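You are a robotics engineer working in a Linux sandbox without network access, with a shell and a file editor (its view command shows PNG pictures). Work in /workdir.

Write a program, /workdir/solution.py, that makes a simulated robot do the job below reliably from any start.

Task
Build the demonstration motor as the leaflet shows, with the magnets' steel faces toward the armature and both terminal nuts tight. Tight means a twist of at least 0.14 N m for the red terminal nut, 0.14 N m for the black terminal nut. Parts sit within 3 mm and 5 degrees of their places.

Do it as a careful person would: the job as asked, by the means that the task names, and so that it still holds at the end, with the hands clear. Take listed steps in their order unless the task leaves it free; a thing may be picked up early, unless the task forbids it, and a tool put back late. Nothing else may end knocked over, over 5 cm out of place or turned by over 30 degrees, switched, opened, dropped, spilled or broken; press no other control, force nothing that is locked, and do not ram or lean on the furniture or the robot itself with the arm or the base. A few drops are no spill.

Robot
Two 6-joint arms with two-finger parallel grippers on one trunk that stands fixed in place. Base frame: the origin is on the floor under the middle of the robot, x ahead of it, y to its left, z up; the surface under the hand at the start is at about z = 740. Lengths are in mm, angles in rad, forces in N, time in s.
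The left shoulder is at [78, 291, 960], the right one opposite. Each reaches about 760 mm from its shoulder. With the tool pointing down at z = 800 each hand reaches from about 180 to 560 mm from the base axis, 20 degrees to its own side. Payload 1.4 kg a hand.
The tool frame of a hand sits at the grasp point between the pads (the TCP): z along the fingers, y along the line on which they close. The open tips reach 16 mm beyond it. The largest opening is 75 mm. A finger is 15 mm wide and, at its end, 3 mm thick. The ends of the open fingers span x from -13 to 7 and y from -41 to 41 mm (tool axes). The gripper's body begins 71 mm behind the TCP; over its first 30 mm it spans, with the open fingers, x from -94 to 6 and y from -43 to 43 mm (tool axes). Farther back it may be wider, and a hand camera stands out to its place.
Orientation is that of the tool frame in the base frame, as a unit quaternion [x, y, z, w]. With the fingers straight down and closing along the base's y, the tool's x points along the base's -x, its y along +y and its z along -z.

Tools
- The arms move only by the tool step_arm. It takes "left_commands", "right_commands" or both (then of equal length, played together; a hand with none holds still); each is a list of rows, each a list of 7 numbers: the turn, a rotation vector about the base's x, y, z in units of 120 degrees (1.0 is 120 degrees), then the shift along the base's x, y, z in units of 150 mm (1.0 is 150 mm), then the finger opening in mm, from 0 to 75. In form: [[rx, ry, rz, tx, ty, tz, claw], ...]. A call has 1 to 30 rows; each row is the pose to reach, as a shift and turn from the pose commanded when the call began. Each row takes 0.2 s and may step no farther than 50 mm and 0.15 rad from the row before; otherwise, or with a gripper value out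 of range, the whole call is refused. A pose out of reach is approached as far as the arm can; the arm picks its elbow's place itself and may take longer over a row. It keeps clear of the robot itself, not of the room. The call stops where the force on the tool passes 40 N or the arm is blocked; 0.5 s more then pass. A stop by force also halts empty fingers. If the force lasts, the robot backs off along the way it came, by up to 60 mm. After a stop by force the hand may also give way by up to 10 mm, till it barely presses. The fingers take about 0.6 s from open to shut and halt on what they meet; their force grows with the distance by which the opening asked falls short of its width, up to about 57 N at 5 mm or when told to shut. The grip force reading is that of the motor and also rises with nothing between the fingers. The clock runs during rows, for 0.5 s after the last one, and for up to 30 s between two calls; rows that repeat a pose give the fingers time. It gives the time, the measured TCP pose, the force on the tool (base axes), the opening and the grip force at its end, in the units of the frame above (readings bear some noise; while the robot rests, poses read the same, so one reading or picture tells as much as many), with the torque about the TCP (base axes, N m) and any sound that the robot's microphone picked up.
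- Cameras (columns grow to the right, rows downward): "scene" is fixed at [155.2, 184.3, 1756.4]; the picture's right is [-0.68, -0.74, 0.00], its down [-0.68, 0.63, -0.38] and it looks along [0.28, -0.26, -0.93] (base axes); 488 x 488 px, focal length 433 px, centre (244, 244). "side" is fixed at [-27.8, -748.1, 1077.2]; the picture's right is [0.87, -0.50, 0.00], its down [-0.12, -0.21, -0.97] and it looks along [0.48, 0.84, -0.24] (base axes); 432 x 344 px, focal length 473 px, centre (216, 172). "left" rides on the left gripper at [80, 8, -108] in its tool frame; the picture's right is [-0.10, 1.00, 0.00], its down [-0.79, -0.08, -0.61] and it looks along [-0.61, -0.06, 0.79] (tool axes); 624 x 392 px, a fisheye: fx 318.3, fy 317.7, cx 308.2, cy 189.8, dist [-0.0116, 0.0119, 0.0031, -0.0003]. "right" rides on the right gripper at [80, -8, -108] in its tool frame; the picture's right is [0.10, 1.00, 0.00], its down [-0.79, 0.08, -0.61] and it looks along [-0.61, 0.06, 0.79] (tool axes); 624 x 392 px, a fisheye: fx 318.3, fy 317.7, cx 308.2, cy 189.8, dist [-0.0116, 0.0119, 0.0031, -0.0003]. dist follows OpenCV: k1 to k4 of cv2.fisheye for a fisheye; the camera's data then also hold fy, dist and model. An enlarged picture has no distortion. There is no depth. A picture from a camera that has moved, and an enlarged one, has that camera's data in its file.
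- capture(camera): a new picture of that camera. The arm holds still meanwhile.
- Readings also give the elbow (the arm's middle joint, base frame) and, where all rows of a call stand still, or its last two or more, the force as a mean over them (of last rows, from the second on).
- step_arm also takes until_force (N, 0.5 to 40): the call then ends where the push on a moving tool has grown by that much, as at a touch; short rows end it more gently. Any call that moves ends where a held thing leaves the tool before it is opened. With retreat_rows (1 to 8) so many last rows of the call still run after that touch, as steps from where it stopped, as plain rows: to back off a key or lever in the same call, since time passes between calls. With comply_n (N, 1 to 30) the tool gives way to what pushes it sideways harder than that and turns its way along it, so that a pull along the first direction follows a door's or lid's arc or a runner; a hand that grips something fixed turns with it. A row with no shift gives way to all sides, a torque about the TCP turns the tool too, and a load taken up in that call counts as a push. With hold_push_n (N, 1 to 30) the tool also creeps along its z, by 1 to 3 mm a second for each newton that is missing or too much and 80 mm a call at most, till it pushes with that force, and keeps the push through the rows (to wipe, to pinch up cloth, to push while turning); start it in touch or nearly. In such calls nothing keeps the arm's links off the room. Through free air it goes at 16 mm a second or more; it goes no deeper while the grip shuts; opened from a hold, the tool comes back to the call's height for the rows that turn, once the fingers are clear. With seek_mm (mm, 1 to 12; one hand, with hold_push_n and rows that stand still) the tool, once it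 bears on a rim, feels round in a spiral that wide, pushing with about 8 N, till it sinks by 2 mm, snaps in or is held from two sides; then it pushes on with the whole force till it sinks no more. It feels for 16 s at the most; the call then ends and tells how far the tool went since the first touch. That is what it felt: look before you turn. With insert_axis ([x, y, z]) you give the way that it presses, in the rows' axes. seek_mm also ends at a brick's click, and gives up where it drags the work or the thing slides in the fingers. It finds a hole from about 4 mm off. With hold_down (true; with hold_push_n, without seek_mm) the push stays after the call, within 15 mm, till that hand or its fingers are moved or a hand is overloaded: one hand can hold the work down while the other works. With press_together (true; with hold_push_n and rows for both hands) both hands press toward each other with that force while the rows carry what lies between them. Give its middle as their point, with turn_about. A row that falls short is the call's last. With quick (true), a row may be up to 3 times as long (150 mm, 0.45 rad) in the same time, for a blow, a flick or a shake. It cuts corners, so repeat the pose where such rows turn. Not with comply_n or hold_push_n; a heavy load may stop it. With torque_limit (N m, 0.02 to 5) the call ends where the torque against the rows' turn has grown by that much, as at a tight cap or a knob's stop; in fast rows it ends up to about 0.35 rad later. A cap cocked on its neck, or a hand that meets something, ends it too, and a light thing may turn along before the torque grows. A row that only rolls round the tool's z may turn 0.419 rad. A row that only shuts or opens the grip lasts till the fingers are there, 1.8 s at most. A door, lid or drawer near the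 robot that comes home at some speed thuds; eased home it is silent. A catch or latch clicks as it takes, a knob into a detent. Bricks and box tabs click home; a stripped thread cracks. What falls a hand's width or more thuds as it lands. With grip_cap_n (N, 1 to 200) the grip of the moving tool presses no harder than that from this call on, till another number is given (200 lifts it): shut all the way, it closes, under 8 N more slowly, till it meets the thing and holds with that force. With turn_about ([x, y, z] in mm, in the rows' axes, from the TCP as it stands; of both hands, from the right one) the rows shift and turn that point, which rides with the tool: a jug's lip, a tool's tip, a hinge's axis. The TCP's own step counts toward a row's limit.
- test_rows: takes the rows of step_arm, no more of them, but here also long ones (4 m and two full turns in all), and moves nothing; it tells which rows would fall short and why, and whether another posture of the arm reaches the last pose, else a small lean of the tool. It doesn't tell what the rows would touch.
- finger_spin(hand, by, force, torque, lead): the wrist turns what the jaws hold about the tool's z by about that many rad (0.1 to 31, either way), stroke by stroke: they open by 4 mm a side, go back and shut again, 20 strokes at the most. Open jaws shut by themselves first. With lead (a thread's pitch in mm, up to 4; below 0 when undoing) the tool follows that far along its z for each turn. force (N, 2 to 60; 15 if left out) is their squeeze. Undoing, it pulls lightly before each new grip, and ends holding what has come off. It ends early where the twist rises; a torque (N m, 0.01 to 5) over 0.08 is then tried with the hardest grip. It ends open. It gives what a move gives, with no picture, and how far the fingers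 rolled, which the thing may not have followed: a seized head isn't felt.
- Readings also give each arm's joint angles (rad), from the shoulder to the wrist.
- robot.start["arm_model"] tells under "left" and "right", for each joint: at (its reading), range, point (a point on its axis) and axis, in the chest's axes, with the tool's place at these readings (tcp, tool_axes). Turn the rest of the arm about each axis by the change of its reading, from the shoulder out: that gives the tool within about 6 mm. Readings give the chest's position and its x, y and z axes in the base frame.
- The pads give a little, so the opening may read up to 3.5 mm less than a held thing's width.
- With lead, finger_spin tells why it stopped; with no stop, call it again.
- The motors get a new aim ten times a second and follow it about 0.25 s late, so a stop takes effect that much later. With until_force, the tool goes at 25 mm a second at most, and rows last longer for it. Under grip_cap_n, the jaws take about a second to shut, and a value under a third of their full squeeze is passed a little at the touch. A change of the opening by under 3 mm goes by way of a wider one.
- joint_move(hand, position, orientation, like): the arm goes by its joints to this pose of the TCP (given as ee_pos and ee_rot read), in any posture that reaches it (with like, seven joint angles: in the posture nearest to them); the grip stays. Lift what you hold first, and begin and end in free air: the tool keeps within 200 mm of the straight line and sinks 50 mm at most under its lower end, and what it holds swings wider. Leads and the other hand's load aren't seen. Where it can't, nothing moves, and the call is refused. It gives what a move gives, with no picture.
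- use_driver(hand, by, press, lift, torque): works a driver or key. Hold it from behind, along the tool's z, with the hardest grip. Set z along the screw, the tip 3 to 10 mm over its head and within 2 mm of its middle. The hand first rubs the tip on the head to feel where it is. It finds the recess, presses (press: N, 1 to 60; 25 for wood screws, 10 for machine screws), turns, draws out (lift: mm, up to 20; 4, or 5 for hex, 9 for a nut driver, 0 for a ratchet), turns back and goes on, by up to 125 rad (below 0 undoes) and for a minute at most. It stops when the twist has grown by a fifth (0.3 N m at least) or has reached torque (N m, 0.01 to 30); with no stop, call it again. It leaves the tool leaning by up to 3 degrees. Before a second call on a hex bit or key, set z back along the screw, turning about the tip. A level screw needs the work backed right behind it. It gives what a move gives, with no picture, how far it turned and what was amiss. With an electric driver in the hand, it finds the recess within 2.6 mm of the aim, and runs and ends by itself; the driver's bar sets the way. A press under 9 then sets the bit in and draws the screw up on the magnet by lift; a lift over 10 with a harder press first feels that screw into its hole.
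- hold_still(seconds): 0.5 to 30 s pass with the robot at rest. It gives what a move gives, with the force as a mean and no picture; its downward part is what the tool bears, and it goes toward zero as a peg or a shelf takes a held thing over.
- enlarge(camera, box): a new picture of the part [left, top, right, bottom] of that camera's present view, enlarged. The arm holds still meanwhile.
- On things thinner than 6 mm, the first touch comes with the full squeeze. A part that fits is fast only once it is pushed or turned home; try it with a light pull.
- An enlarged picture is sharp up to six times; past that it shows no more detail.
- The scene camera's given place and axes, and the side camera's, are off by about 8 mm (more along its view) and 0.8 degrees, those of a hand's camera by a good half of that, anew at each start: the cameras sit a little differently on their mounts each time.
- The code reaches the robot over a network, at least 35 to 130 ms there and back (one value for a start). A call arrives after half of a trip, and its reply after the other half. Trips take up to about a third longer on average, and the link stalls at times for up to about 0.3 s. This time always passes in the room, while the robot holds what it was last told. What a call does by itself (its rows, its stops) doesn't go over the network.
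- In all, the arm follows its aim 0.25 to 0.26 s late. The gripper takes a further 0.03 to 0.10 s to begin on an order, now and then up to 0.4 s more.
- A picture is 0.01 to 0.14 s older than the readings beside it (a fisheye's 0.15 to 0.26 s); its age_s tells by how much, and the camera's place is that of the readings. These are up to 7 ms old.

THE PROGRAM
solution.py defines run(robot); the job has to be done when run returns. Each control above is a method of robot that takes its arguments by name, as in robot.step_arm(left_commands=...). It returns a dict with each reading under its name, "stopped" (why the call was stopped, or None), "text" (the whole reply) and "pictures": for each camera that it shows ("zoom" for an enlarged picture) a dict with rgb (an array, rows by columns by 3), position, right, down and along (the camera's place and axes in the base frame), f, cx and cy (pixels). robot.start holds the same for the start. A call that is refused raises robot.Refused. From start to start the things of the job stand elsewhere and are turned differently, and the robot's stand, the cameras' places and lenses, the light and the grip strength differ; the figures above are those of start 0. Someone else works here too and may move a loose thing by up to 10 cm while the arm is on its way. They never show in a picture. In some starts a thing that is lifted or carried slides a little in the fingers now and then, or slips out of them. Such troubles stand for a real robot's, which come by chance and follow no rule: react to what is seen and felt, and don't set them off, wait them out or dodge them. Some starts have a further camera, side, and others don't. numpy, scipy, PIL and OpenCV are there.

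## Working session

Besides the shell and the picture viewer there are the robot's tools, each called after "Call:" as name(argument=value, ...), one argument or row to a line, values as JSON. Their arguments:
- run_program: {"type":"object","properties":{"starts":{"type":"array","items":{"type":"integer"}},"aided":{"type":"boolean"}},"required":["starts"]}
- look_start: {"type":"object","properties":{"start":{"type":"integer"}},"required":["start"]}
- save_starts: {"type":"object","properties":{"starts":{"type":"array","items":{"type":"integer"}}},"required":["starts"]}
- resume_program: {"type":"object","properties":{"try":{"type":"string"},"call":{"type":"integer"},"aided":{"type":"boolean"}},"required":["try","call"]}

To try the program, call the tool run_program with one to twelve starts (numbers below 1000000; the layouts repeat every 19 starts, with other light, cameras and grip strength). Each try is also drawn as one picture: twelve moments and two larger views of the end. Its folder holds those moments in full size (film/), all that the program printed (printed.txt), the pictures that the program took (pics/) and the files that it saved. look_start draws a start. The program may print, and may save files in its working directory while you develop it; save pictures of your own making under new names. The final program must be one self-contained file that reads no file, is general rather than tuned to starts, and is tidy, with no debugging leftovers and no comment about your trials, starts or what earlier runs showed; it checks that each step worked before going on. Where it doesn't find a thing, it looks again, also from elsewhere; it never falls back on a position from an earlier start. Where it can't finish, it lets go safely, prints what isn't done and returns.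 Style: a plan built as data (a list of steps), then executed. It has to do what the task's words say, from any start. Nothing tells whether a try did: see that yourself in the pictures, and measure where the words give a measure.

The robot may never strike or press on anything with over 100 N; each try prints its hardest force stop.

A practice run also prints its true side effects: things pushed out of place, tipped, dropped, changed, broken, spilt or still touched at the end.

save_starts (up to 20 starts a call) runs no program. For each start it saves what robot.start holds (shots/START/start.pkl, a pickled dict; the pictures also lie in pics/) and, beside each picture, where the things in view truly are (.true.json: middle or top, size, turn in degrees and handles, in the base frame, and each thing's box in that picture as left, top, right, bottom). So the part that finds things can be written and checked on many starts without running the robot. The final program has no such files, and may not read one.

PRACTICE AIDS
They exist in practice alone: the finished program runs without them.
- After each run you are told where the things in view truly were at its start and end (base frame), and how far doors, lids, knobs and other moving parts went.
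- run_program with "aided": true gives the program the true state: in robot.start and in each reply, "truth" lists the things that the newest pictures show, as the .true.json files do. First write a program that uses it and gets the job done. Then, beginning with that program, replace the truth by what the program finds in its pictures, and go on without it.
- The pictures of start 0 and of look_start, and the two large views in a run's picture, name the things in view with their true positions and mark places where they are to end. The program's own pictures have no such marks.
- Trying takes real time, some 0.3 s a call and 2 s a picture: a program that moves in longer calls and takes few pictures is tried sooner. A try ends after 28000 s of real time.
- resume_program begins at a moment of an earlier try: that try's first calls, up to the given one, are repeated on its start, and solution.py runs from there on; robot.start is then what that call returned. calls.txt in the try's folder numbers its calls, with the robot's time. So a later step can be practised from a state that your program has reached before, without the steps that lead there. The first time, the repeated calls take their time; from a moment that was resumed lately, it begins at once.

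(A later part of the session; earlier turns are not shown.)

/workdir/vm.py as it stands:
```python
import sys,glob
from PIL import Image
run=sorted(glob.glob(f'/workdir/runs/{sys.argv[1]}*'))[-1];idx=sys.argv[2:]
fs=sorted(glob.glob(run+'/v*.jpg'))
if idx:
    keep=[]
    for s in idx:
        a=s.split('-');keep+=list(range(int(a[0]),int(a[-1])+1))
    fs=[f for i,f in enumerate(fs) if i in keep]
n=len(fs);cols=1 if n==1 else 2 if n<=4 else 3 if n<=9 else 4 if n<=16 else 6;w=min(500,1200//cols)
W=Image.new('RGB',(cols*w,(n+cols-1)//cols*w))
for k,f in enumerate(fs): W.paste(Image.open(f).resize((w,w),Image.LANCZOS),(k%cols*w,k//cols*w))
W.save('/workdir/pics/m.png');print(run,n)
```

```bash
cd /workdir; grep -n "" runs/039_start76/log.txt | grep -v "  held\|calib\|  base v" | sed 's/array//g; s/  */ /g; s/np.float64//g' | cut -c1-170 | awk -F: '$1>25' | head -150
```

```text
27: check room [0.37] [0.33] clear [15.9] leans 4 False
30: ins lean[0. 0.] at[0. 0.] rot[ 0.3 -0.1 0.1] sunk6.2
31: ins lean[0. 0.] at[-0.1 -0.1] rot[ 0.4 -0.2 0.1] sunk11.0
32: OFFER post [0. 0.] True
34: seat v22 w0.64 s0.66 n161 ('post', ([ 0.2, -0.2, 0.3, 0.3, -0.1, -0. ]), True, [(0.59), (0.64), (0.64), (0.42), (0.46)])
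35:== stand a post in the other slot c100 t187 cpu63
36: part v23 w0.64 s0.67 n158 (([477.4, 327. , 744.3]), ([-1.9, -0.1, 0.4, 0. , 0.3, 0. ]))
38: took post left z[ 0. 0. -1.] w7.9 op7.5 cost0.0 final True slack[-0.3 0.1 0.3 0.1 0.2 -0.1] t200
41: check room [0.4] [0.36] clear [17.3] leans 5 False
44: ins lean[0. 0.] at[-0.8 1.2] rot[0.5 0. 0. ] sunk0.7
45: ins lean[0. 0.] at[0.1 0.2] rot[ 0.7 -0.1 -0.1] sunk11.0
46: ins lean[0. 0.] at[-0.9 1.2] rot[ 0.6 -0.1 0. ] sunk11.9
47: OFFER post [0. 0.] True
49: seat v30 w0.69 s0.71 n166 ('post', ([-0. , 0.2, 0.1, 0.2, -0.2, -0.1]), True, [(0.69), (0.69), (0.69), (0.49), (0.56)])
50:== lay the armature in the posts c123 t223 cpu65
51: part v31 w0.55 s0.65 n414 (([598.1, 310.8, 774.3]), ([-2.6, 0.6, 0.3, -0. , 0.4, -0.2]))
53: took armature left z[ 0.2 0. -1. ] w40.0 op39.3 cost0.2 final True slack[ 0.1 -0. 0.1 0. -0.2 -0.2] t243
54: travel lag [-3.2 1.3 -8.4]
57: check room [0.39] [0.35] clear [27.5] leans 1 False
60: ins lean[0. 0.] at[1.1 0. ] rot[-0.2 0.1 -0. ] sunk5.4
61: ins lean[0. 0.] at[ 1.2 -0.4] rot[-0.1 -0.1 -0. ] sunk10.9
62: OFFER armature [0. 0.] True
64: seat v38 w0.48 s0.58 n416 ('armat', ([ 0.6, -0.2, 0.1, -0.1, -0.3, -0.1]), True, [(0.48), (0.48), (0.48), (0.18)])
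65:== stand the blue magnet at S c145 t262 cpu75
66: part v39 w0.78 s0.84 n259 (([ 308.8, -230.5, 738.1]), ([-3.1, -1.7, -1.7, -0.6, -0. , -0.4]))
68: took blue magnet right z[-0.2 0.1 -1. ] w35.6 op35.5 cost1.4 final True slack[ 1.4 -0.4 -0.6 -0.2 -0. -0.2] t283
71: check room [0.28] [0.16] clear [-10.4] leans 1 True
72:stand the blue magnet at S: the blue magnet cannot be seated as it is held
74: put_down
76: survey v45 c183 base (([352.7, -28.7]), -108) ['brur 432,-353', 'brur 555,-100', 'redt 459,-139', 'blat 601,-90', 'redt 280,210', 'blut 503,-11'] wanted []
77: part v46 w0.73 s0.76 n263 (([502.1, -13.6, 738.8]), ([ 2.5, 0.9, -1.2, 0. , 0.2, 0.1]))
79: took blue magnet right z[ 0.2 -0.1 -1. ] w35.6 op35.7 cost4.6 final True slack[-0.7 -0.3 -1.2 0. 0.2 -0.1] t334
82: check room [0.26] [0.14] clear [31.7] leans 1 True
85: ins lean[5. 7.] at[0.3 0.5] rot[-0.8 0.1 -0.2] sunk8.4
86: ins lean[5. 7.] at[0.6 1.8] rot[-0.3 0.2 -0.2] sunk9.9
87: OFFER blue magnet [5. 7.] True
89: seat v53 w0.76 s0.92 n187 ('blue ', ([-0.2, -0.1, -0.5, 0. , 0.2, -0.1]), True, [(0.76), (0.76), (0.76), (0.76), (0.44), (0.41), (0.44)])
90:== stand the red magnet at N c206 t359 cpu83
91: part v54 w0.76 s0.94 n349 (([271.9, 209.6, 737.9]), ([-7.8, -0.3, -1.9, -0.4, 0.2, -0. ]))
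93: took red magnet right z[-0. 0.5 -0.9] w35.6 op35.9 cost1.4 final True slack[-12.7 -0.5 -13.4 0.9 1.7 -1.3] t374
96: check room [0.63] [0.58] clear [5.3] leans 2 True
99: ins lean[ 5. -7.] at[-2.1 0.4] rot[0.5 0.3 0.6] sunk1.5
100: ins lean[ 5. -7.] at[-4. -1.2] rot[0.1 0.1 0.5] sunk1.0
101: OFFER red magnet [ 5. -7.] False
104: ins lean[-5. -7.] at[-0.7 2.1] rot[ 1. -0.6 0.4] sunk0.9
105: ins lean[-5. -7.] at[-2.6 0.6] rot[ 0.7 -0.2 0.4] sunk0.5
106: OFFER red magnet [-5. -7.] False
107: down err [-0.4 0.7 3.2]
110: ins lean[ 5. -7.] at[0.8 1.4] rot[ 1. -0.1 -0. ] sunk7.2
111: ins lean[ 5. -7.] at[0.7 0.5] rot[ 0.4 -0.2 0.1] sunk9.9
112: OFFER red magnet [ 5. -7.] True
114: seat v65 w0.83 s0.87 n246 ('red m', ([ 0.2, 0.2, 0.3, 1.2, -0.1, -0.8]), True, [(0.82), (0.83), (0.83), (0.82), (0.28), (0.68), (0.23)])
115:== put a brush holder on the minus stud c240 t431 cpu87
116: part v66 w0.83 s0.84 n238 (([ 437.3, -355.9, 740.3]), ([ 0. , -6.5, 0.2, -0.6, -0.2, 0. ]))
117: down err [ 0.9 -0.4 4. ]
119: took brush holder right z[ 0. -0. -1.] w16.0 op15.2 cost1.5 final True slack[-1. -0.3 -4.4 -0. -0.6 0.1] t445
122: check room [0.57] [0.54] clear [9.1] leans 3 True
125: ins lean[ 0. 10.] at[-0.2 0.5] rot[ 0.5 0.1 -0.7] sunk12.3
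126: ins lean[ 0. 10.] at[-0.9 1.8] rot[ 0.5 -0. -0.5] sunk19.5
127: ins lean[ 0. 10.] at[-0.9 1.6] rot[ 0.3 0.6 -0.2] sunk20.1
128: OFFER brush holder [ 0. 10.] True
130: seat v73 w0.66 s0.72 n116 ('brush', ([ 0.1, 0.1, 0.4, -0. , 0.3, 0.2]), True, [(0.66), (0.63), (0.38), (0.14)])
131:== put a brush holder on the plus stud c263 t471 cpu91
132: part v74 w0.77 s0.81 n270 (([ 556.7, -102.7, 739.9]), ([-0.2, -3.1, -0.2, -0.2, -0.5, 0.1]))
133: down err [2.3 1.7 6.2]
135: took brush holder right z[ 0.2 -0.2 -1. ] w16.0 op15.1 cost4.4 final False slack[-0.4 -0.3 -5.8 -0.1 0.3 -0.6] t487
136: put_down
138: part v77 w0.79 s0.84 n193 (([ 355.9, -297.4, 739.5]), ([ 0.9, 2.6, -0.5, -0.1, -0. , -0.1]))
139: down err [ 0.1 -0.3 4.9]
141: took brush holder right z[ 0. 0.3 -1. ] w16.0 op15.1 cost0.6 final True slack[-0.9 -0.4 -5.7 -0.1 0.2 -0.9] t515
144: check room [0.26] [0.25] clear [10.3] leans 1 True
147: ins lean[-7. -7.] at[-0.9 0.2] rot[-0.2 0.7 0.2] sunk10.9
148: ins lean[-7. -7.] at[-0.9 0.2] rot[ 0.9 -0. -0.1] sunk19.3
149: ins lean[-7. -7.] at[-0.9 0.1] rot[ 2. -0.3 -0.3] sunk20.0
150: OFFER brush holder [-7. -7.] True
152: seat v84 w0.77 s0.82 n146 ('brush', ([ 0.3, 0.5, 0.7, -0.9, -0.1, -0. ]), True, [(0.77), (0.74), (0.77), (0.3)])
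153:== screw the black nut tight on the minus stud c305 t547 cpu95
154: part v85 w0.82 s0.90 n94 (([605.4, -86.3, 741.7]), ([-3.3, -4.3, 1.8, 0.1, 0.1, 0.3]))
155: down err [ 0.8 -0. 4.5]
157: took black nut right z[ 0.4 0.4 -0.8] w19.6 op18.5 cost2.0 final True slack[-3.4 -0.4 -2.9 0. -0.6 -0. ] t562
160: check room [0.48] [0.48] clear [15.3] leans 8 True
163: ins lean[-8.5 8.5] at[-1.7 1. ] rot[ 0.2 0.5 -0.3] sunk7.3
164: ins lean[-8.5 8.5] at[-1.9 1.5] rot[ 0.2 0.6 -0.3] sunk7.5
165: OFFER black nut [-8.5 8.5] True
167: seat v92 w0.84 s0.92 n94 ('black', ([-0.1, -0.1, -0.7, -0.2, 0.2, -0.1]), True, [(0.79), (0.84), (0.83), (0.84), (0.31)])
170: nut v95 w0.79 s0.82 n82 [385. -78.6 791.4] tool [382.1 -75.8 840.6] z0.0
172: nut v97 w0.74 s0.77 n82 [386.5 -79.9 791.4] tool [384.5 -79.7 789.9] z0.0
173: STOP stopped in row 8 (right hand): the torque grew by the amount asked; the commanded pose is now the measured one
174: st0 False Mz-0.04 op19.1 [ 2.4 -2.6 0.2] turned 0.0
176: nut v99 w0.69 s0.72 n83 [385.3 -78.5 791.7] tool [391.5 -81.5 792. ] z0.0
177: tw 0.06 Mz -0.48 yaw -174.8 [386.8 -77.6 788.5] op19.9
178: tw 0.12 Mz -0.35 yaw -177.5 [387.2 -77.8 788.9] op18.9
179: tw 0.18 Mz -0.22 yaw -179.8 [387.1 -77.9 788.6] op18.7
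180: tw 0.24 Mz -0.08 yaw 177.8 [387.3 -78. 788.8] op18.3
181: tw 0.30 Mz 0.00 yaw 174.9 [387.3 -78.2 788.7] op18.3
182: tw 0.36 Mz 0.02 yaw 171.6 [387.4 -78.3 788.6] op18.0
183: tw 0.42 Mz 0.01 yaw 167.8 [387.4 -78.4 788.6] op18.0
184: tw 0.48 Mz 0.02 yaw 164.7 [388.2 -79.4 788.4] op18.0
185: tw 0.54 Mz 0.03 yaw 161.0 [387.6 -78.4 788.5] op18.0
186: tw 0.60 Mz 0.02 yaw 158.0 [387.5 -78.6 788.5] op18.0
187: tw 0.66 Mz 0.02 yaw 154.2 [387.7 -79.2 788.7] op18.0
188: tw 0.72 Mz 0.08 yaw 151.0 [387.3 -78.7 788.5] op18.0
189: tw 0.78 Mz 0.16 yaw 148.3 [387.5 -78.9 788.5] op18.0
190: tw 0.84 Mz 0.37 yaw 146.1 [388. -79.7 788.7] op18.3
191: tw 0.90 Mz 0.70 yaw 144.1 [387.9 -79.6 788.7] op18.4
194: nut v102 w0.77 s0.82 n82 [387.4 -79.3 791.5] tool [388. -80. 830.8] z0.0
195:screw the black nut tight on the minus stud: the black nut is not down on its brush holder
196: survey v103 c373 base (([353. , -28.5]), -108) ['redt 459,-139'] wanted []
199: nut v106 w0.69 s0.74 n82 [385.1 -77.8 791.2] tool [387.5 -75.4 841.3] z0.0
200: down err [1.1 0.1 3.6]
202: nut v108 w0.74 s0.76 n82 [385.7 -77.7 790.9] tool [386. -77.5 794.5] z0.0
203: grip None op19.2 centre-in-tool[0.5 0.2 3.7] trim[ -3.7 -1. -11.6] aim-read[ 4.6 1.5 15.2 -0.4 0.6 -0.1]
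204: STOP stopped in row 3 (right hand): the torque grew by the amount asked; the commanded pose is now the measured one
205: st2 False Mz-0.03 op19.2 [ 1.4 -1.3 4.5] turned 1.8
207: nut v110 w0.79 s0.81 n82 [385.8 -77.4 790.6] tool [388.1 -76.7 794.1] z0.0
208: grip None op19.0 centre-in-tool[2.4 0.3 3.6] trim[ -5.2 -1.5 -14.1] aim-read[ 8.6 2. 17.6 0.3 1.9 -0.3]
209: tw 0.06 Mz 0.04 yaw -140.6 [387.5 -76. 793.5] op18.6
210: tw 0.12 Mz 0.07 yaw -143.7 [387.8 -76.4 793.4] op18.6
211: tw 0.18 Mz 0.07 yaw -147.0 [387.8 -76.2 793.5] op18.6
212: tw 0.24 Mz 0.04 yaw -150.5 [388.2 -76.7 793.6] op18.6
213: tw 0.30 Mz 0.10 yaw -153.8 [388.2 -76.6 793.6] op18.6
214: tw 0.36 Mz 0.15 yaw -157.4 [388.8 -77.5 793.6] op18.6
215: tw 0.42 Mz 0.11 yaw -160.9 [388.6 -77.3 793.5] op18.6
216: tw 0.48 Mz 0.10 yaw -164.4 [388.2 -77. 793.3] op18.6
217: tw 0.54 Mz 0.07 yaw -167.9 [389. -78.1 793.7] op18.6
218: tw 0.60 Mz 0.09 yaw -171.3 [388.6 -77.5 793.6] op18.6
219: tw 0.66 Mz 0.06 yaw -174.7 [388.8 -77.9 793.6] op18.6
220: tw 0.72 Mz 0.12 yaw -178.0 [388.5 -77.7 793.6] op18.6
221: tw 0.78 Mz 0.05 yaw 178.2 [388.8 -77.9 793.6] op18.6
222: grip None op17.2 centre-in-tool[ 7. 0.8 -5.4] trim[ -5.1 -3.4 -10.3] aim-read[14.1 1.5 4.5 -0.3 3. 0.1]
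223: st4 True Mz-0.01 op12.7 [12.6 -1.1 -4.6] turned 2.7
224: grip TROUBLE op17.0 centre-in-tool[ 6.5 1. -5. ] trim[-6. -4.8 -6.8] aim-read[15. 1.2 1.2 0.1 3.2 0.2]
225:screw the black nut tight on the minus stud: the fingers did not close on the nut as they should
226: survey v111 c418 base (([352.8, -28.3]), -108) ['redt 459,-139'] wanted []
229: nut v114 w0.75 s0.79 n82 [385.6 -77.8 791.5] tool [387.5 -75.9 840.8] z0.0
230: down err [-0.4 -0.7 4.1]
232: nut v116 w0.77 s0.80 n82 [385.8 -77.6 791. ] tool [385.4 -77.8 794.6] z0.0
233: st5 True Mz0.08 op19.2 [ 1.1 -0.9 3.9] turned 3.5
234: grip TROUBLE op16.8 centre-in-tool[ 6.7 0.4 -5.7] trim[-3.7 -1.5 -5.7] aim-read[11. 1.6 -0.2 -0.1 2.7 0.1]
235:screw the black nut tight on the minus stud: the fingers did not close on the nut as they should
236: survey v117 c444 base (([353.3, -28.5]), -108) ['redt 459,-139'] wanted []
239: nut v120 w0.72 s0.76 n82 [385.1 -77.8 791.6] tool [386.8 -75.4 839.4] z0.0
241: nut v122 w0.68 s0.70 n82 [386.2 -78.3 791.2] tool [385.7 -77.4 791.8] z0.0
242: grip TROUBLE op22.8 centre-in-tool[-0.6 -0.5 -2.6] trim[-1.8 -1.4 -3.6] aim-read[ 1.5 -1.6 0.9 0. 0.4 -0.2]
243:screw the black nut tight on the minus stud: the fingers did not close on the nut as they should
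244: survey v123 c467 base (([352.7, -28.2]), -108) ['redt 459,-139'] wanted []
247: nut v126 w0.75 s0.80 n82 [385.9 -78. 791.5] tool [386.9 -76.4 839.7] z0.0
249: nut v128 w0.71 s0.75 n82 [386.1 -78.1 791.1] tool [385. -78.3 790.2] z0.0
250: STOP stopped in row 6 (right hand): the torque grew by the amount asked; the commanded pose is now the measured one
251: st6 False Mz0.00 op19.1 [ 1. -1.8 -0.9] turned 4.2
```

```bash
cd /workdir; cat src/d_calib.py; sed -n '/^class Chain/,$p' src/a_kin.py; grep -n "calib" runs/039_start76/log.txt
```

```text
# ----------------------------------------------------------------------------
# Calibration: one least-squares estimate of both arms, the cameras and the things on the table
# ----------------------------------------------------------------------------

LINK_MASSES = (1.24, 0.85, 0.46, 0.35, 0.75)
FLEX = np.radians([0.0, 0.04, 0.02, 0.45, 0.7, 0.0])
PLAY = np.radians(0.13)


class Estimate:
    """Unknown poses and joint offsets with their priors, and the sightings that tie them together."""

    def __init__(self):
        self.value, self.prior, self.weight, self.sightings = [], [], [], []
        self.cov = np.zeros((0, 0))

    def add(self, value, cov):
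        self.value.append(value)
        self.prior.append(value)
        self.weight.append(np.linalg.inv(cov))
        self.cov = np.pad(self.cov, (0, 6))
        self.cov[-6:, -6:] = cov
        return len(self.value) - 1

    def relate(self, eye, thing):
        """The thing's pose as the eye should see it, and how that moves with the unknowns."""
        C, slopes, noise = eye(self)
        T, own = thing(self)
        back = adjoint(inv(T))
        J = np.zeros((6, len(self.cov)))
        for sign, parts in ((-1, slopes), (1, own)):
            for k, M in parts.items():
                J[:, 6 * k:6 * k + 6] += sign * back @ M
        return inv(C) @ T, J, back @ noise @ back.T

    def expect(self, eye, thing):
        Z, J, noise = self.relate(eye, thing)
        return Z, J @ self.cov @ J.T + noise

    def learn(self, eye, thing, Z, info):
        self.sightings.append((eye, thing, Z, info))
        for _ in range(5):
            A, b = np.zeros_like(self.cov), np.zeros(len(self.cov))
            for k, (value, prior, weight) in enumerate(zip(self.value, self.prior, self.weight)):
                A[6 * k:6 * k + 6, 6 * k:6 * k + 6] = weight
                b[6 * k:6 * k + 6] = weight @ (prior - value if value.ndim == 1 else gap(value, prior))
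            for eye, thing, Z, info in self.sightings:
                expected, J, noise = self.relate(eye, thing)
                W = np.linalg.solve(np.eye(6) + info @ noise, info)
                miss = gap(expected, Z)
                if Z is not self.sightings[-1][2]:
                    W = W / (1 + miss @ W @ miss / 40)
                A += J.T @ W @ J
                b += J.T @ W @ miss
            self.cov = np.linalg.inv(A)
            step = (self.cov @ b).reshape(-1, 6)
            self.value = [v + s if v.ndim == 1 else v @ nudge(s) for v, s in zip(self.value, step)]
            if np.abs(step[:, 3:]).max() < 0.004:
                break

    def standing(self, T, cov):
        """A new unknown: the pose of a thing that stands still."""
        k = self.add(T, cov)
        return lambda est: (est.value[k], {k: adjoint(est.value[k])})

    def fixed_camera(self, told):
        k = self.add(told, spread((8, 8, 12), 0.9))
        return lambda est: (est.value[k], {k: adjoint(est.value[k])}, np.zeros((6, 6)))


class TrueArm:
    """Where an arm truly is for given motor angles."""

    def __init__(self, estimate, chain, mount):
        self.est, self.chain = estimate, chain
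        self.root = estimate.add(pose(chain.foot), spread((4, 4, 2), (0.4, 0.5, 0.05)))
        self.offset = estimate.add(np.zeros(6), np.diag(np.radians([2.5, 1, 1, 2.5, 2, 2.5]) ** 2))
        self.mount = estimate.add(mount, spread((4.5, 4.5, 6), 0.45))

    def flex(self, q):
        """How far the joints give under the weight of the links."""
        chain, frames = self.chain, self.chain.frames(q)
        p = chain.points
        centres = ((p[1] + p[2]) / 2, (p[2] + p[3]) / 2, p[4], p[5], p[5] + 50 * chain.home[:3, 2])
        weights = [(apply(frames[k + 2], c), 9.81e-3 * m) for k, (c, m) in enumerate(zip(centres, LINK_MASSES))]
        torque = np.zeros(6)
        for j in range(1, 5):
            axis, point = frames[j][:3, :3] @ chain.axes[j], apply(frames[j], p[j])
            torque[j] = -sum(w * np.cross(axis, c - point)[2] for c, w in weights[j - 1:])
        return FLEX * torque

    def stand(self):
        return self.est.value[self.root] @ pose(-self.chain.foot)

    def tool(self, q):
        return self.stand() @ self.chain.forward(q + self.flex(q) + self.est.value[self.offset])

    def angles(self, T):
        """The motor angles that bring the tool truly to T."""
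        q = self.chain.inverse(inv(self.stand()) @ T)[0] - self.est.value[self.offset]
        return q - self.flex(q)

    def room(self, T):
        """For many true poses: rough motor angles, and their distance from the joints' limits."""
        q, room = self.chain.inverse(inv(self.stand()) @ T)
        q = q - self.est.value[self.offset]
        limits = self.chain.range
        return q, np.minimum(room, np.minimum(q - limits[:, 0], limits[:, 1] - q).min(-1))

    def eye(self, q):
        """The hand's camera at these motor angles, for the estimate."""
        bent = q + self.flex(q)

        def camera(est):
            stand, frames = self.stand(), self.chain.frames(bent + est.value[self.offset])
            C = stand @ frames[-1] @ self.chain.home @ est.value[self.mount]
            joints = np.zeros((6, 6))
            for j in range(6):
                link = stand @ frames[j]
                axis = link[:3, :3] @ self.chain.axes[j]
                joints[:, j] = np.r_[np.cross(apply(link, self.chain.points[j]), axis), axis]
            own = adjoint(C)
            noise = own @ spread(0.4, 0.08) @ own.T + PLAY ** 2 * np.outer(joints[:, 0], joints[:, 0])
            return C, {self.root: adjoint(est.value[self.root]), self.offset: joints, self.mount: own}, noise
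        return camera
class Chain:
    """The six moving joints of an arm, from the robot's own description."""

    MOVING = [0, 1, 3, 4, 5, 6]

    def __init__(self, model, chest):
        self.axes = unit(np.array(model['axis'])[self.MOVING])
        self.points = np.array(model['point'], float)[self.MOVING] + chest
        self.range = np.array(model['range'])[self.MOVING]
        self.home = pose(np.array(model['tcp']) + chest,
                         Rotation.from_matrix(np.array(model['tool_axes']).T).as_matrix())
        for j, angle in enumerate(np.array(model['at'])[self.MOVING]):
            back = self.joint(j, -angle)
            self.axes[j + 1:] = self.axes[j + 1:] @ back[:3, :3].T
            self.points[j + 1:] = apply(back, self.points[j + 1:])
            self.home = back @ self.home
        self.axes = np.round(self.axes)
        self.home[:3, :3] = np.round(self.home[:3, :3])
        p = self.points
        self.foot = np.array([p[0, 0], p[0, 1], p[1, 2]])
        wrist = np.array([p[5, 0], p[4, 1], p[4, 2]])
        self.tool_offset = apply(inv(self.home), wrist)
        self.shoulder_out = p[1, 0] - p[0, 0]
        self.links = [np.linalg.norm(v) for v in (p[2] - p[1], p[3] - p[2], wrist - p[3])]
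        self.crook = np.arctan2(p[2, 0] - p[3, 0], p[3, 2] - p[2, 2])

    def joint(self, j, angle):
        rot = turn(self.axes[j] * angle)
        return pose(self.points[j] - rot @ self.points[j], rot)

    def frames(self, q):
        out = [np.eye(4)]
        for j in range(6):
            out.append(out[-1] @ self.joint(j, q[j]))
        return out

    def forward(self, q):
        return self.frames(q)[-1] @ self.home

    def jacobian(self, q):
        """Shift of the TCP and turn of the tool, in base axes, for each joint."""
        frames = self.frames(q)
        tcp = (frames[-1] @ self.home)[:3, 3]
        axes = np.array([frames[j][:3, :3] @ self.axes[j] for j in range(6)])
        points = np.array([apply(frames[j], self.points[j]) for j in range(6)])
        return np.c_[np.cross(axes, tcp - points), axes].T

    def inverse(self, T):
        """Elbow-up joint angles for poses T, and how far (rad) they keep from the nearest limit."""
        x, z = T[..., :3, 0], T[..., :3, 2]
        w = T[..., :3, 3] + T[..., :3, :3] @ self.tool_offset - self.foot
        heading = np.arctan2(w[..., 1], w[..., 0])
        c, s = np.cos(heading), np.sin(heading)
        side = self.axes[0, 2]
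        z_out, z_across = c * z[..., 0] + s * z[..., 1], c * z[..., 1] - s * z[..., 0]
        pitch = np.arctan2(z_out, z[..., 2]) % (2 * np.pi)
        q5 = np.arccos(np.clip(side * z_across, -1, 1))
        hinge = np.stack([np.cos(pitch) * c, np.cos(pitch) * s, -np.sin(pitch)], -1)
        q6 = side * np.arctan2((np.cross(hinge, x) * z).sum(-1), (hinge * x).sum(-1))
        a, b, d = self.links
        out = np.hypot(w[..., 0], w[..., 1]) - self.shoulder_out - d * np.sin(pitch)
        up = w[..., 2] - d * np.cos(pitch)
        cos_bend = (out ** 2 + up ** 2 - a * a - b * b) / (2 * a * b)
        bend = np.arccos(np.clip(cos_bend, -1, 1))
        q2 = np.arctan2(out, up) - np.arctan2(b * np.sin(bend), a + b * np.cos(bend))
        q3 = bend + self.crook
        q = np.stack([side * heading, q2, q3, pitch - q2 - q3, q5, q6], -1)
        room = np.minimum(q - self.range[:, 0], self.range[:, 1] - q).min(-1)
        return q, np.minimum(room, 0.5 * (bend - 0.25) + np.minimum(1 - cos_bend, 0))
1:== find the kit and calibrate the arms cNone t0 cpu1
3:  calib left v1 w0.72 s0.80 n420 
4:  calib left v2 w0.77 s0.82 n420 
5:  calib left v3 w0.78 s0.85 n420 
6:  calib left v4 w0.77 s0.87 n420 
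7:  calib right v5 w0.77 s0.85 n420 
8:  calib right v6 w0.76 s0.85 n420 
9:  calib right v7 w0.76 s0.81 n420 
10:  calib right v8 w0.73 s0.89 n43 
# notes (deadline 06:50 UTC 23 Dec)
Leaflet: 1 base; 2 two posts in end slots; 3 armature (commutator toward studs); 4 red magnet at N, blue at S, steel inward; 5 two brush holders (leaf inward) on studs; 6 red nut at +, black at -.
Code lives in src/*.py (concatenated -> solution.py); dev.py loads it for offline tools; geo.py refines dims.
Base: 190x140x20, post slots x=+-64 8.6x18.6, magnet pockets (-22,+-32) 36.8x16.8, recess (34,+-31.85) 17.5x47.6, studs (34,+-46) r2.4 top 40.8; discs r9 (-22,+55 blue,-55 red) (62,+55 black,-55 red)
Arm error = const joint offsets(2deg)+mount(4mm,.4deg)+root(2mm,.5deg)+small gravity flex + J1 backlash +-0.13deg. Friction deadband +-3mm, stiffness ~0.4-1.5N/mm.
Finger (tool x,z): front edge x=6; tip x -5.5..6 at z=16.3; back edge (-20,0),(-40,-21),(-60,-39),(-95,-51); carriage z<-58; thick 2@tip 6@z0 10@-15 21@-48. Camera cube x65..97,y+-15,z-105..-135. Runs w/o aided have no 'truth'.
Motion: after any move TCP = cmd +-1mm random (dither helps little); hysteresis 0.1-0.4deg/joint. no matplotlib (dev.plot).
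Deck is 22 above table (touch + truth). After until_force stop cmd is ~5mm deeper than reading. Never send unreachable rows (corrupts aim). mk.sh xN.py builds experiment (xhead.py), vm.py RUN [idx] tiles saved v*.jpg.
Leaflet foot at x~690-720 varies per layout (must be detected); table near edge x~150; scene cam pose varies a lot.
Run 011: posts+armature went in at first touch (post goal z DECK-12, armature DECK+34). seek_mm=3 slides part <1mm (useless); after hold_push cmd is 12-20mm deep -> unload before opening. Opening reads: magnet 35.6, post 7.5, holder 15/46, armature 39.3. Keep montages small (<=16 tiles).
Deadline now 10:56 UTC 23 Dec
Run 012: magnet pocket 8 deep OK. seek_mm=9 (push 6) seated magnet 2/3 from 2-3mm off. Dead band systematic (reversal up->down: +2-3mm outward, z lag 3.5). Vertical stiffness ~0.4N/mm. Left arm would not go down at (230,0) (keeps clear of robot) -> use test_rows / model the stand. Post left the fingers during many taps/spirals (cause unknown).
```

```bash
cd /workdir; python3 vm.py 039_start76 5-8 75 97 99 108 110
```

```text
/workdir/runs/039_start76 9
```

View /workdir/pics/m.png

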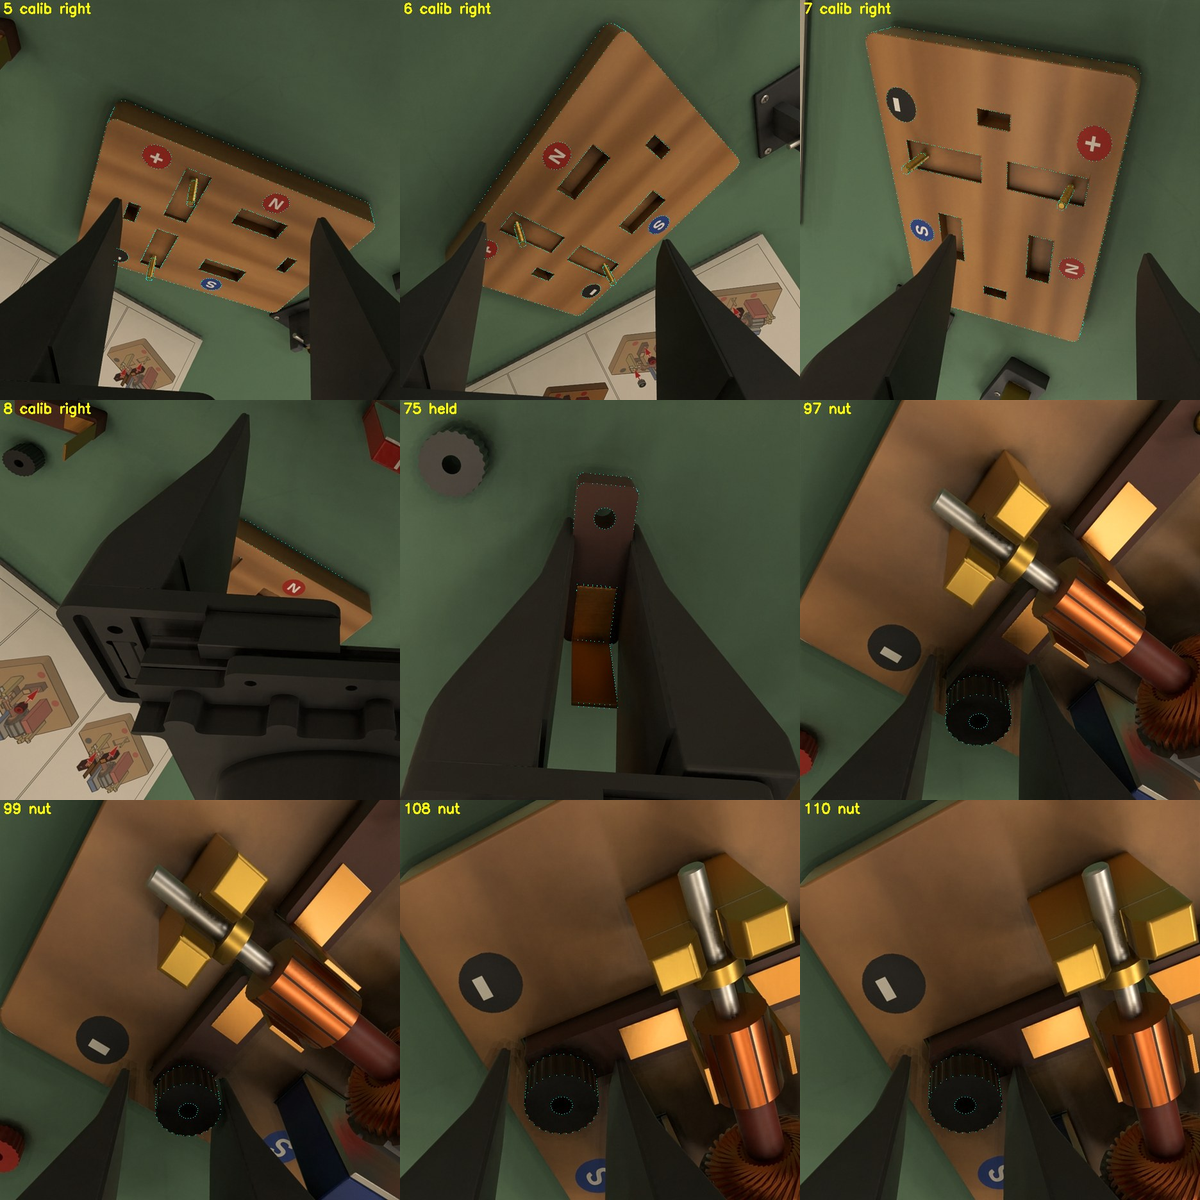

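```bash
cd /workdir; sed -n '1,64p' src/b_shape.py; sed -n '258,378p' src/b_shape.py; cat ft.py dev.py | cut -c1-200
```

```text
# ----------------------------------------------------------------------------
# Shapes: unions of convex solids, with the edges that a camera can see on them
# ----------------------------------------------------------------------------

CREASE, CONTOUR, DRAWN = range(3)
ALONG_X = np.array([[0.0, 0, 1], [1, 0, 0], [0, 1, 0]])


def ring(radius, count=32, x=0.0, y=0.0):
    a = np.arange(count) * 2 * np.pi / count
    return np.c_[x + radius * np.cos(a), y + radius * np.sin(a)]


def oblong(x0, x1, y0, y1):
    return np.array([[x0, y0], [x1, y0], [x1, y1], [x0, y1]], float)


def rounded(half_x, half_y, radius):
    a = np.linspace(0, np.pi / 2, 5)
    return np.vstack([np.c_[sx * (half_x - radius) + radius * np.cos(a + k * np.pi / 2),
                            sy * (half_y - radius) + radius * np.sin(a + k * np.pi / 2)]
                      for k, (sx, sy) in enumerate(((1, 1), (-1, 1), (-1, -1), (1, -1)))])


class Shape:
    """slop is how far, in mm, the true edges may be from the model's."""

    def __init__(self, slop=0.22):
        self.slop = slop
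        self.solids, self.faces, self.lines, self.marks = [], [], [], []

    def solid(self, low, high, paint, edges='all'):
        """A convex solid between two outlines with matching corners; edges: 'all', 'contour' or 'none'."""
        n = len(low)
        middle = (low.mean(0) + high.mean(0)) / 2
        polygons = [np.array([low[i], low[(i + 1) % n], high[(i + 1) % n], high[i]]) for i in range(n)]
        polygons += [low, high]
        normals = []
        for polygon in polygons:
            normal = unit(np.cross(polygon, np.roll(polygon, -1, 0)).sum(0))
            normals.append(normal * np.sign(normal @ (polygon.mean(0) - middle)))
            self.faces.append((polygon, normals[-1], paint))
        corners = np.vstack([low, high])
        normals = np.array(normals)
        self.solids.append((normals, (corners @ normals.T).max(0), corners, paint))
        for i in range(n if edges != 'none' else 0):
            j = (i + 1) % n
            smooth = edges == 'contour' or normals[i] @ normals[j] > 0.88
            self.lines.append((low[j], high[j], normals[i], normals[j], CONTOUR if smooth else CREASE))
            if edges == 'all':
                self.lines += [(low[i], low[j], normals[i], normals[n], CREASE),
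                               (high[i], high[j], normals[i], normals[n + 1], CREASE)]
        return self

    def prism(self, outline, z0, z1, paint, axes=np.eye(3), top=None, edges='all'):
        top = outline if top is None else top
        return self.solid(np.c_[outline, np.full(len(outline), z0)] @ axes.T,
                          np.c_[top, np.full(len(top), z1)] @ axes.T, paint, edges)

    def box(self, x0, x1, y0, y1, z0, z1, paint, edges='all'):
        return self.prism(oblong(x0, x1, y0, y1), z0, z1, paint, edges=edges)

def edge_strength(picture, uv, normal, reach, blur):
    """How strong an edge is met along each normal, at whole pixels from -reach to reach."""
    steps = np.arange(-reach - 1, reach + 2)
    along = np.c_[normal[:, 1], -normal[:, 0]]
    profile = 0
    for side in (-2.0, -1.0, 0.0, 1.0, 2.0):
        at = (uv + side * along)[:, None] + steps[:, None] * normal[:, None]
        profile = profile + cv2.remap(picture.soft, at.astype(np.float32), None, cv2.INTER_LINEAR,
                                      borderMode=cv2.BORDER_REPLICATE) / 5
    if blur:
        profile = ndimage.gaussian_filter1d(profile, blur, axis=1, mode='nearest')
    change = np.linalg.norm(profile[:, 2:] - profile[:, :-2], axis=2) * (1 + blur / 2)
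    level = ndimage.uniform_filter1d(np.linalg.norm(profile, axis=2), 9, axis=1)[:, 1:-1]
    return change, change / (level + 45)


def edge_peaks(picture, uv, normal, reach, blur):
    """The three best edges along each normal: their offsets in pixels, and their worth from 0 to 1."""
    change, strength = edge_strength(picture, uv, normal, reach, blur)
    left, mid, right = change[:, :-2], change[:, 1:-1], change[:, 2:]
    worth = strength[:, 1:-1] ** 2 / (strength[:, 1:-1] ** 2 + 0.07 ** 2)
    worth = np.where((mid >= left) & (mid > right), worth, 0)
    offset = np.arange(1 - reach, reach) + 0.5 * (left - right) / np.minimum(left - 2 * mid + right, -1e-6)
    best = np.argsort(-np.where(worth > 0, strength[:, 1:-1], 0), axis=1)[:, :3 if reach < 9 else 6]
    return np.take_along_axis(offset, best, 1), np.take_along_axis(worth, best, 1)


class Fit:
    """A fitted pose T, its covariance, what the pictures alone tell, and the share of edges met."""

    def __init__(self, T, cov, info=None, share=0.0, count=0):
        self.T, self.cov, self.share, self.count, self.worth = T, cov, share, count, 0.0
        self.info = np.zeros((6, 6)) if info is None else info


def spread(shift, twist_deg):
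    """A covariance from standard deviations (one or three each) in mm and degrees."""
    return np.diag(np.r_[np.broadcast_to(shift, 3), np.radians(np.broadcast_to(twist_deg, 3))] ** 2)


def carried(cov, T):
    """A covariance of nudges in one frame, as nudges in the frame that has pose T in it."""
    M = adjoint(inv(T))
    return M @ cov @ M.T


def adjoint(T):
    rot = T[:3, :3]
    return np.block([[rot, np.cross(T[:3, 3], rot.T).T], [np.zeros((3, 3)), rot]])


def blur_of(picture, shape, T):
    """How many pixels an edge may be off although the pose is right."""
    return max(1.0, shape.slop * picture.f / np.linalg.norm(apply(T, shape.middle) - picture.T[:3, 3]))


def search_edges(picture, shape, T, cov, others, rng):
    """The nudge, of those that the covariance allows, which lays most edges on edges in the picture."""
    _, uv, normal, slope = seen_edges(picture, shape, T, others, 170)
    if len(uv) < 12:
        return np.zeros(6)
    root = np.linalg.cholesky(cov + 1e-12 * np.eye(6))
    gain = slope @ root
    width = np.sqrt((gain ** 2).sum(1).mean())
    reach = int(np.clip(3.5 * width, 5, 70))
    offset, worth = edge_peaks(picture, uv, normal, reach, 0.8)
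    cells = np.arange(-reach, reach + 1)
    rows = np.arange(len(uv))

    def score(z, sigma):
        table = (worth[:, :, None] * np.exp(-0.5 * ((cells - offset[:, :, None]) / sigma) ** 2)).max(1)
        moved = np.clip(np.rint(z @ gain.T), -reach, reach).astype(int) + reach
        return table[rows, moved].mean(1) - 0.004 * (z ** 2).sum(1)

    def pull(z, sigma):
        miss = offset - (z @ gain.T)[:, :, None]
        weight = worth * np.exp(-0.5 * (miss / sigma) ** 2)
        best = weight.argmax(2)[..., None]
        miss, weight = np.take_along_axis(miss, best, 2)[..., 0], np.take_along_axis(weight, best, 2)[..., 0]
        weight = weight / (sigma ** 2 * 0.008 * len(uv))
        stiff = (gain.T * weight[:, None, :]) @ gain + np.eye(6)
        return z + np.linalg.solve(stiff, ((weight * miss) @ gain - z)[..., None])[..., 0]

    z = np.vstack([np.zeros(6), rng.normal(size=(2500, 6)) * 1.25])
    blur = blur_of(picture, shape, T)
    sigma = max(1.5 * blur, 0.25 * width)
    z = z[np.argsort(-score(z, sigma))[:60]]
    while True:
        for _ in range(4):
            z = pull(z, sigma)
        if sigma <= blur:
            return root @ z[np.argmax(score(z, blur))]
        sigma = max(blur, sigma * 0.6)


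def fit_edges(picture, shape, start, cov, others=(), centre=None):
    """Fits the pose of a shape that is expected at centre with that covariance, beginning at start."""
    centre = start if centre is None else centre
    rng = np.random.default_rng(0)
    T = start @ nudge(search_edges(picture, shape, start, cov, others, rng))
    T = T @ nudge(search_edges(picture, shape, T, cov * 0.15, others, rng))
    prior, blur = np.linalg.inv(cov + 1e-12 * np.eye(6)), blur_of(picture, shape, T)
    for sigma in blur * np.array([1.6, 1.0, 0.7]):
        _, uv, normal, slope = seen_edges(picture, shape, T, others, 420)
        if len(uv) < 12:
            return Fit(centre, cov)
        offset, worth = edge_peaks(picture, uv, normal, min(8, int(5 * blur)), 0)
        step, off_centre = np.zeros(6), gap(centre, T)
        for _ in range(4):
            miss = offset - (slope @ step)[:, None]
            weight = worth / (1 + (miss / sigma) ** 2) ** 2
            best = weight.argmax(1)[:, None]
            miss, weight = np.take_along_axis(miss, best, 1)[:, 0], np.take_along_axis(weight, best, 1)[:, 0]
            scale = min(1.0, 60 / len(uv)) / (0.5 * blur ** 2) ** 2
            info = scale * (slope.T * weight) @ slope
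            step = step + np.linalg.solve(info + prior, scale * (weight * miss) @ slope - prior @ (off_centre + step))
        T = T @ nudge(step)
    met = (worth * (np.abs(offset - (slope @ step)[:, None]) < 1.3 * blur)).max(1)
    return Fit(T, np.linalg.inv(info + prior), info, float(met.mean()), len(uv))


exec(open('/workdir/rp.py').read())
SH={k.name:k.shape for k in (BASE,ARMATURE,POST,HOLDER,RED_MAGNET,BLUE_MAGNET,*NUTS,PLATE)};SH.update({'rack':POST.fixture,'cradle':ARMATURE.fixture,'palm':PALM,'f1':FINGERS[1],'f-1':FINGERS[-1]})
DEG=np.array([1,1,1,57.3,57.3,57.3])
def entries(run):
    for r in sorted(glob.glob(f'/workdir/runs/{run}*')):
        ix={}
        for f in glob.glob(r+'/pics/*_zoom.json'):
            j=json.load(open(f));ix.setdefault((round(j['f'],1),round(j['cx'],1),round(j['cy'],1),*np.round(j['position'],1)),f[:-4]+'png')
        h=open(r+'/fits.pkl','rb')
        while True:
            try: e=pickle.load(h)
            except EOFError: break
            e['file']=ix.get(tuple(e['key']));e['run']=os.path.basename(r);e['shape']=SH[e['sh']];e['others']=[(SH[a],b,c) for a,b,c in e['oth']]
            if e['file']: yield e
def pic(e):
    p=Picture(load(e['file']));p.T=e['T'];return p
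import sys,pickle,glob,time,os
src=''.join(open(f).read() for f in sorted(glob.glob('/workdir/src/*.py')))
exec(compile(src,'all','exec'),globals())
from PIL import Image
np.set_printoptions(precision=2,suppress=True,linewidth=170)
def draw(pic,items,k=1,others=(),crop=None):
    im=cv2.resize(pic.rgb,None,fx=k,fy=k,interpolation=cv2.INTER_CUBIC)
    for sh,T in items:
        _,uv,n,_=seen_edges(pic,sh,T,others,5000)
        for u in (uv+.5)*k-.5:
            x,y=int(round(u[0])),int(round(u[1]))
            im[y:y+(1 if k<2 else 2),x:x+(1 if k<2 else 2)]=(0,255,255)
    return im
def tile(ims,cols,out='/workdir/pics/m.png',size=None):
    if size: ims=[cv2.resize(i,(size,int(size*i.shape[0]/i.shape[1])),interpolation=cv2.INTER_AREA) for i in ims]
    h=max(i.shape[0] for i in ims);w=max(i.shape[1] for i in ims)
    W=np.zeros((h*((len(ims)+cols-1)//cols),w*cols,3),np.uint8)
    for k,i in enumerate(ims): W[k//cols*h:k//cols*h+i.shape[0],k%cols*w:k%cols*w+i.shape[1]]=i
    Image.fromarray(W).save(out)
def rd(r,h): return pose(r[h+'_ee_pos'],Rotation.from_quat(r[h+'_ee_rot']).as_matrix())
def plot(series,w=300,h=240,title=''):
    im=np.full((h,w,3),255,np.uint8);X=np.concatenate([np.asarray(s[0],float) for s in series]);Y=np.concatenate([np.asarray(s[1],float) for s in series])
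    x0,x1,y0,y1=X.min(),X.max()+1e-9,Y.min(),Y.max()+1e-9
    for s,c in zip(series,[(0,0,255),(255,0,0),(0,150,0),(200,120,0),(160,0,160),(0,160,160),(0,0,0)]):
        P=np.c_[8+(np.asarray(s[0])-x0)/(x1-x0)*(w-16),h-8-(np.asarray(s[1])-y0)/(y1-y0)*(h-30)].astype(np.int32)
        cv2.polylines(im,[P],False,c,1)
        for p in P: cv2.circle(im,tuple(int(v) for v in p),1,c,-1)
    cv2.putText(im,f'{title} x {x0:.1f}..{x1:.1f} y {y0:.2f}..{y1:.2f}',(3,13),0,.4,(0,0,0));cv2.rectangle(im,(0,0),(w-1,h-1),(180,180,180));return im
def scene(n):
    d=pickle.load(open(f'/workdir/data/scene{n}.pkl','rb'));t=d['tiles'];im=np.zeros((1452,1452,3),np.uint8)
    for p in t:
        x,y=int(round(t[0]['cx']-p['cx'])),int(round(t[0]['cy']-p['cy']));im[y:y+488,x:x+488]=p['rgb']
    return Picture(dict(t[0],rgb=im)),d
```

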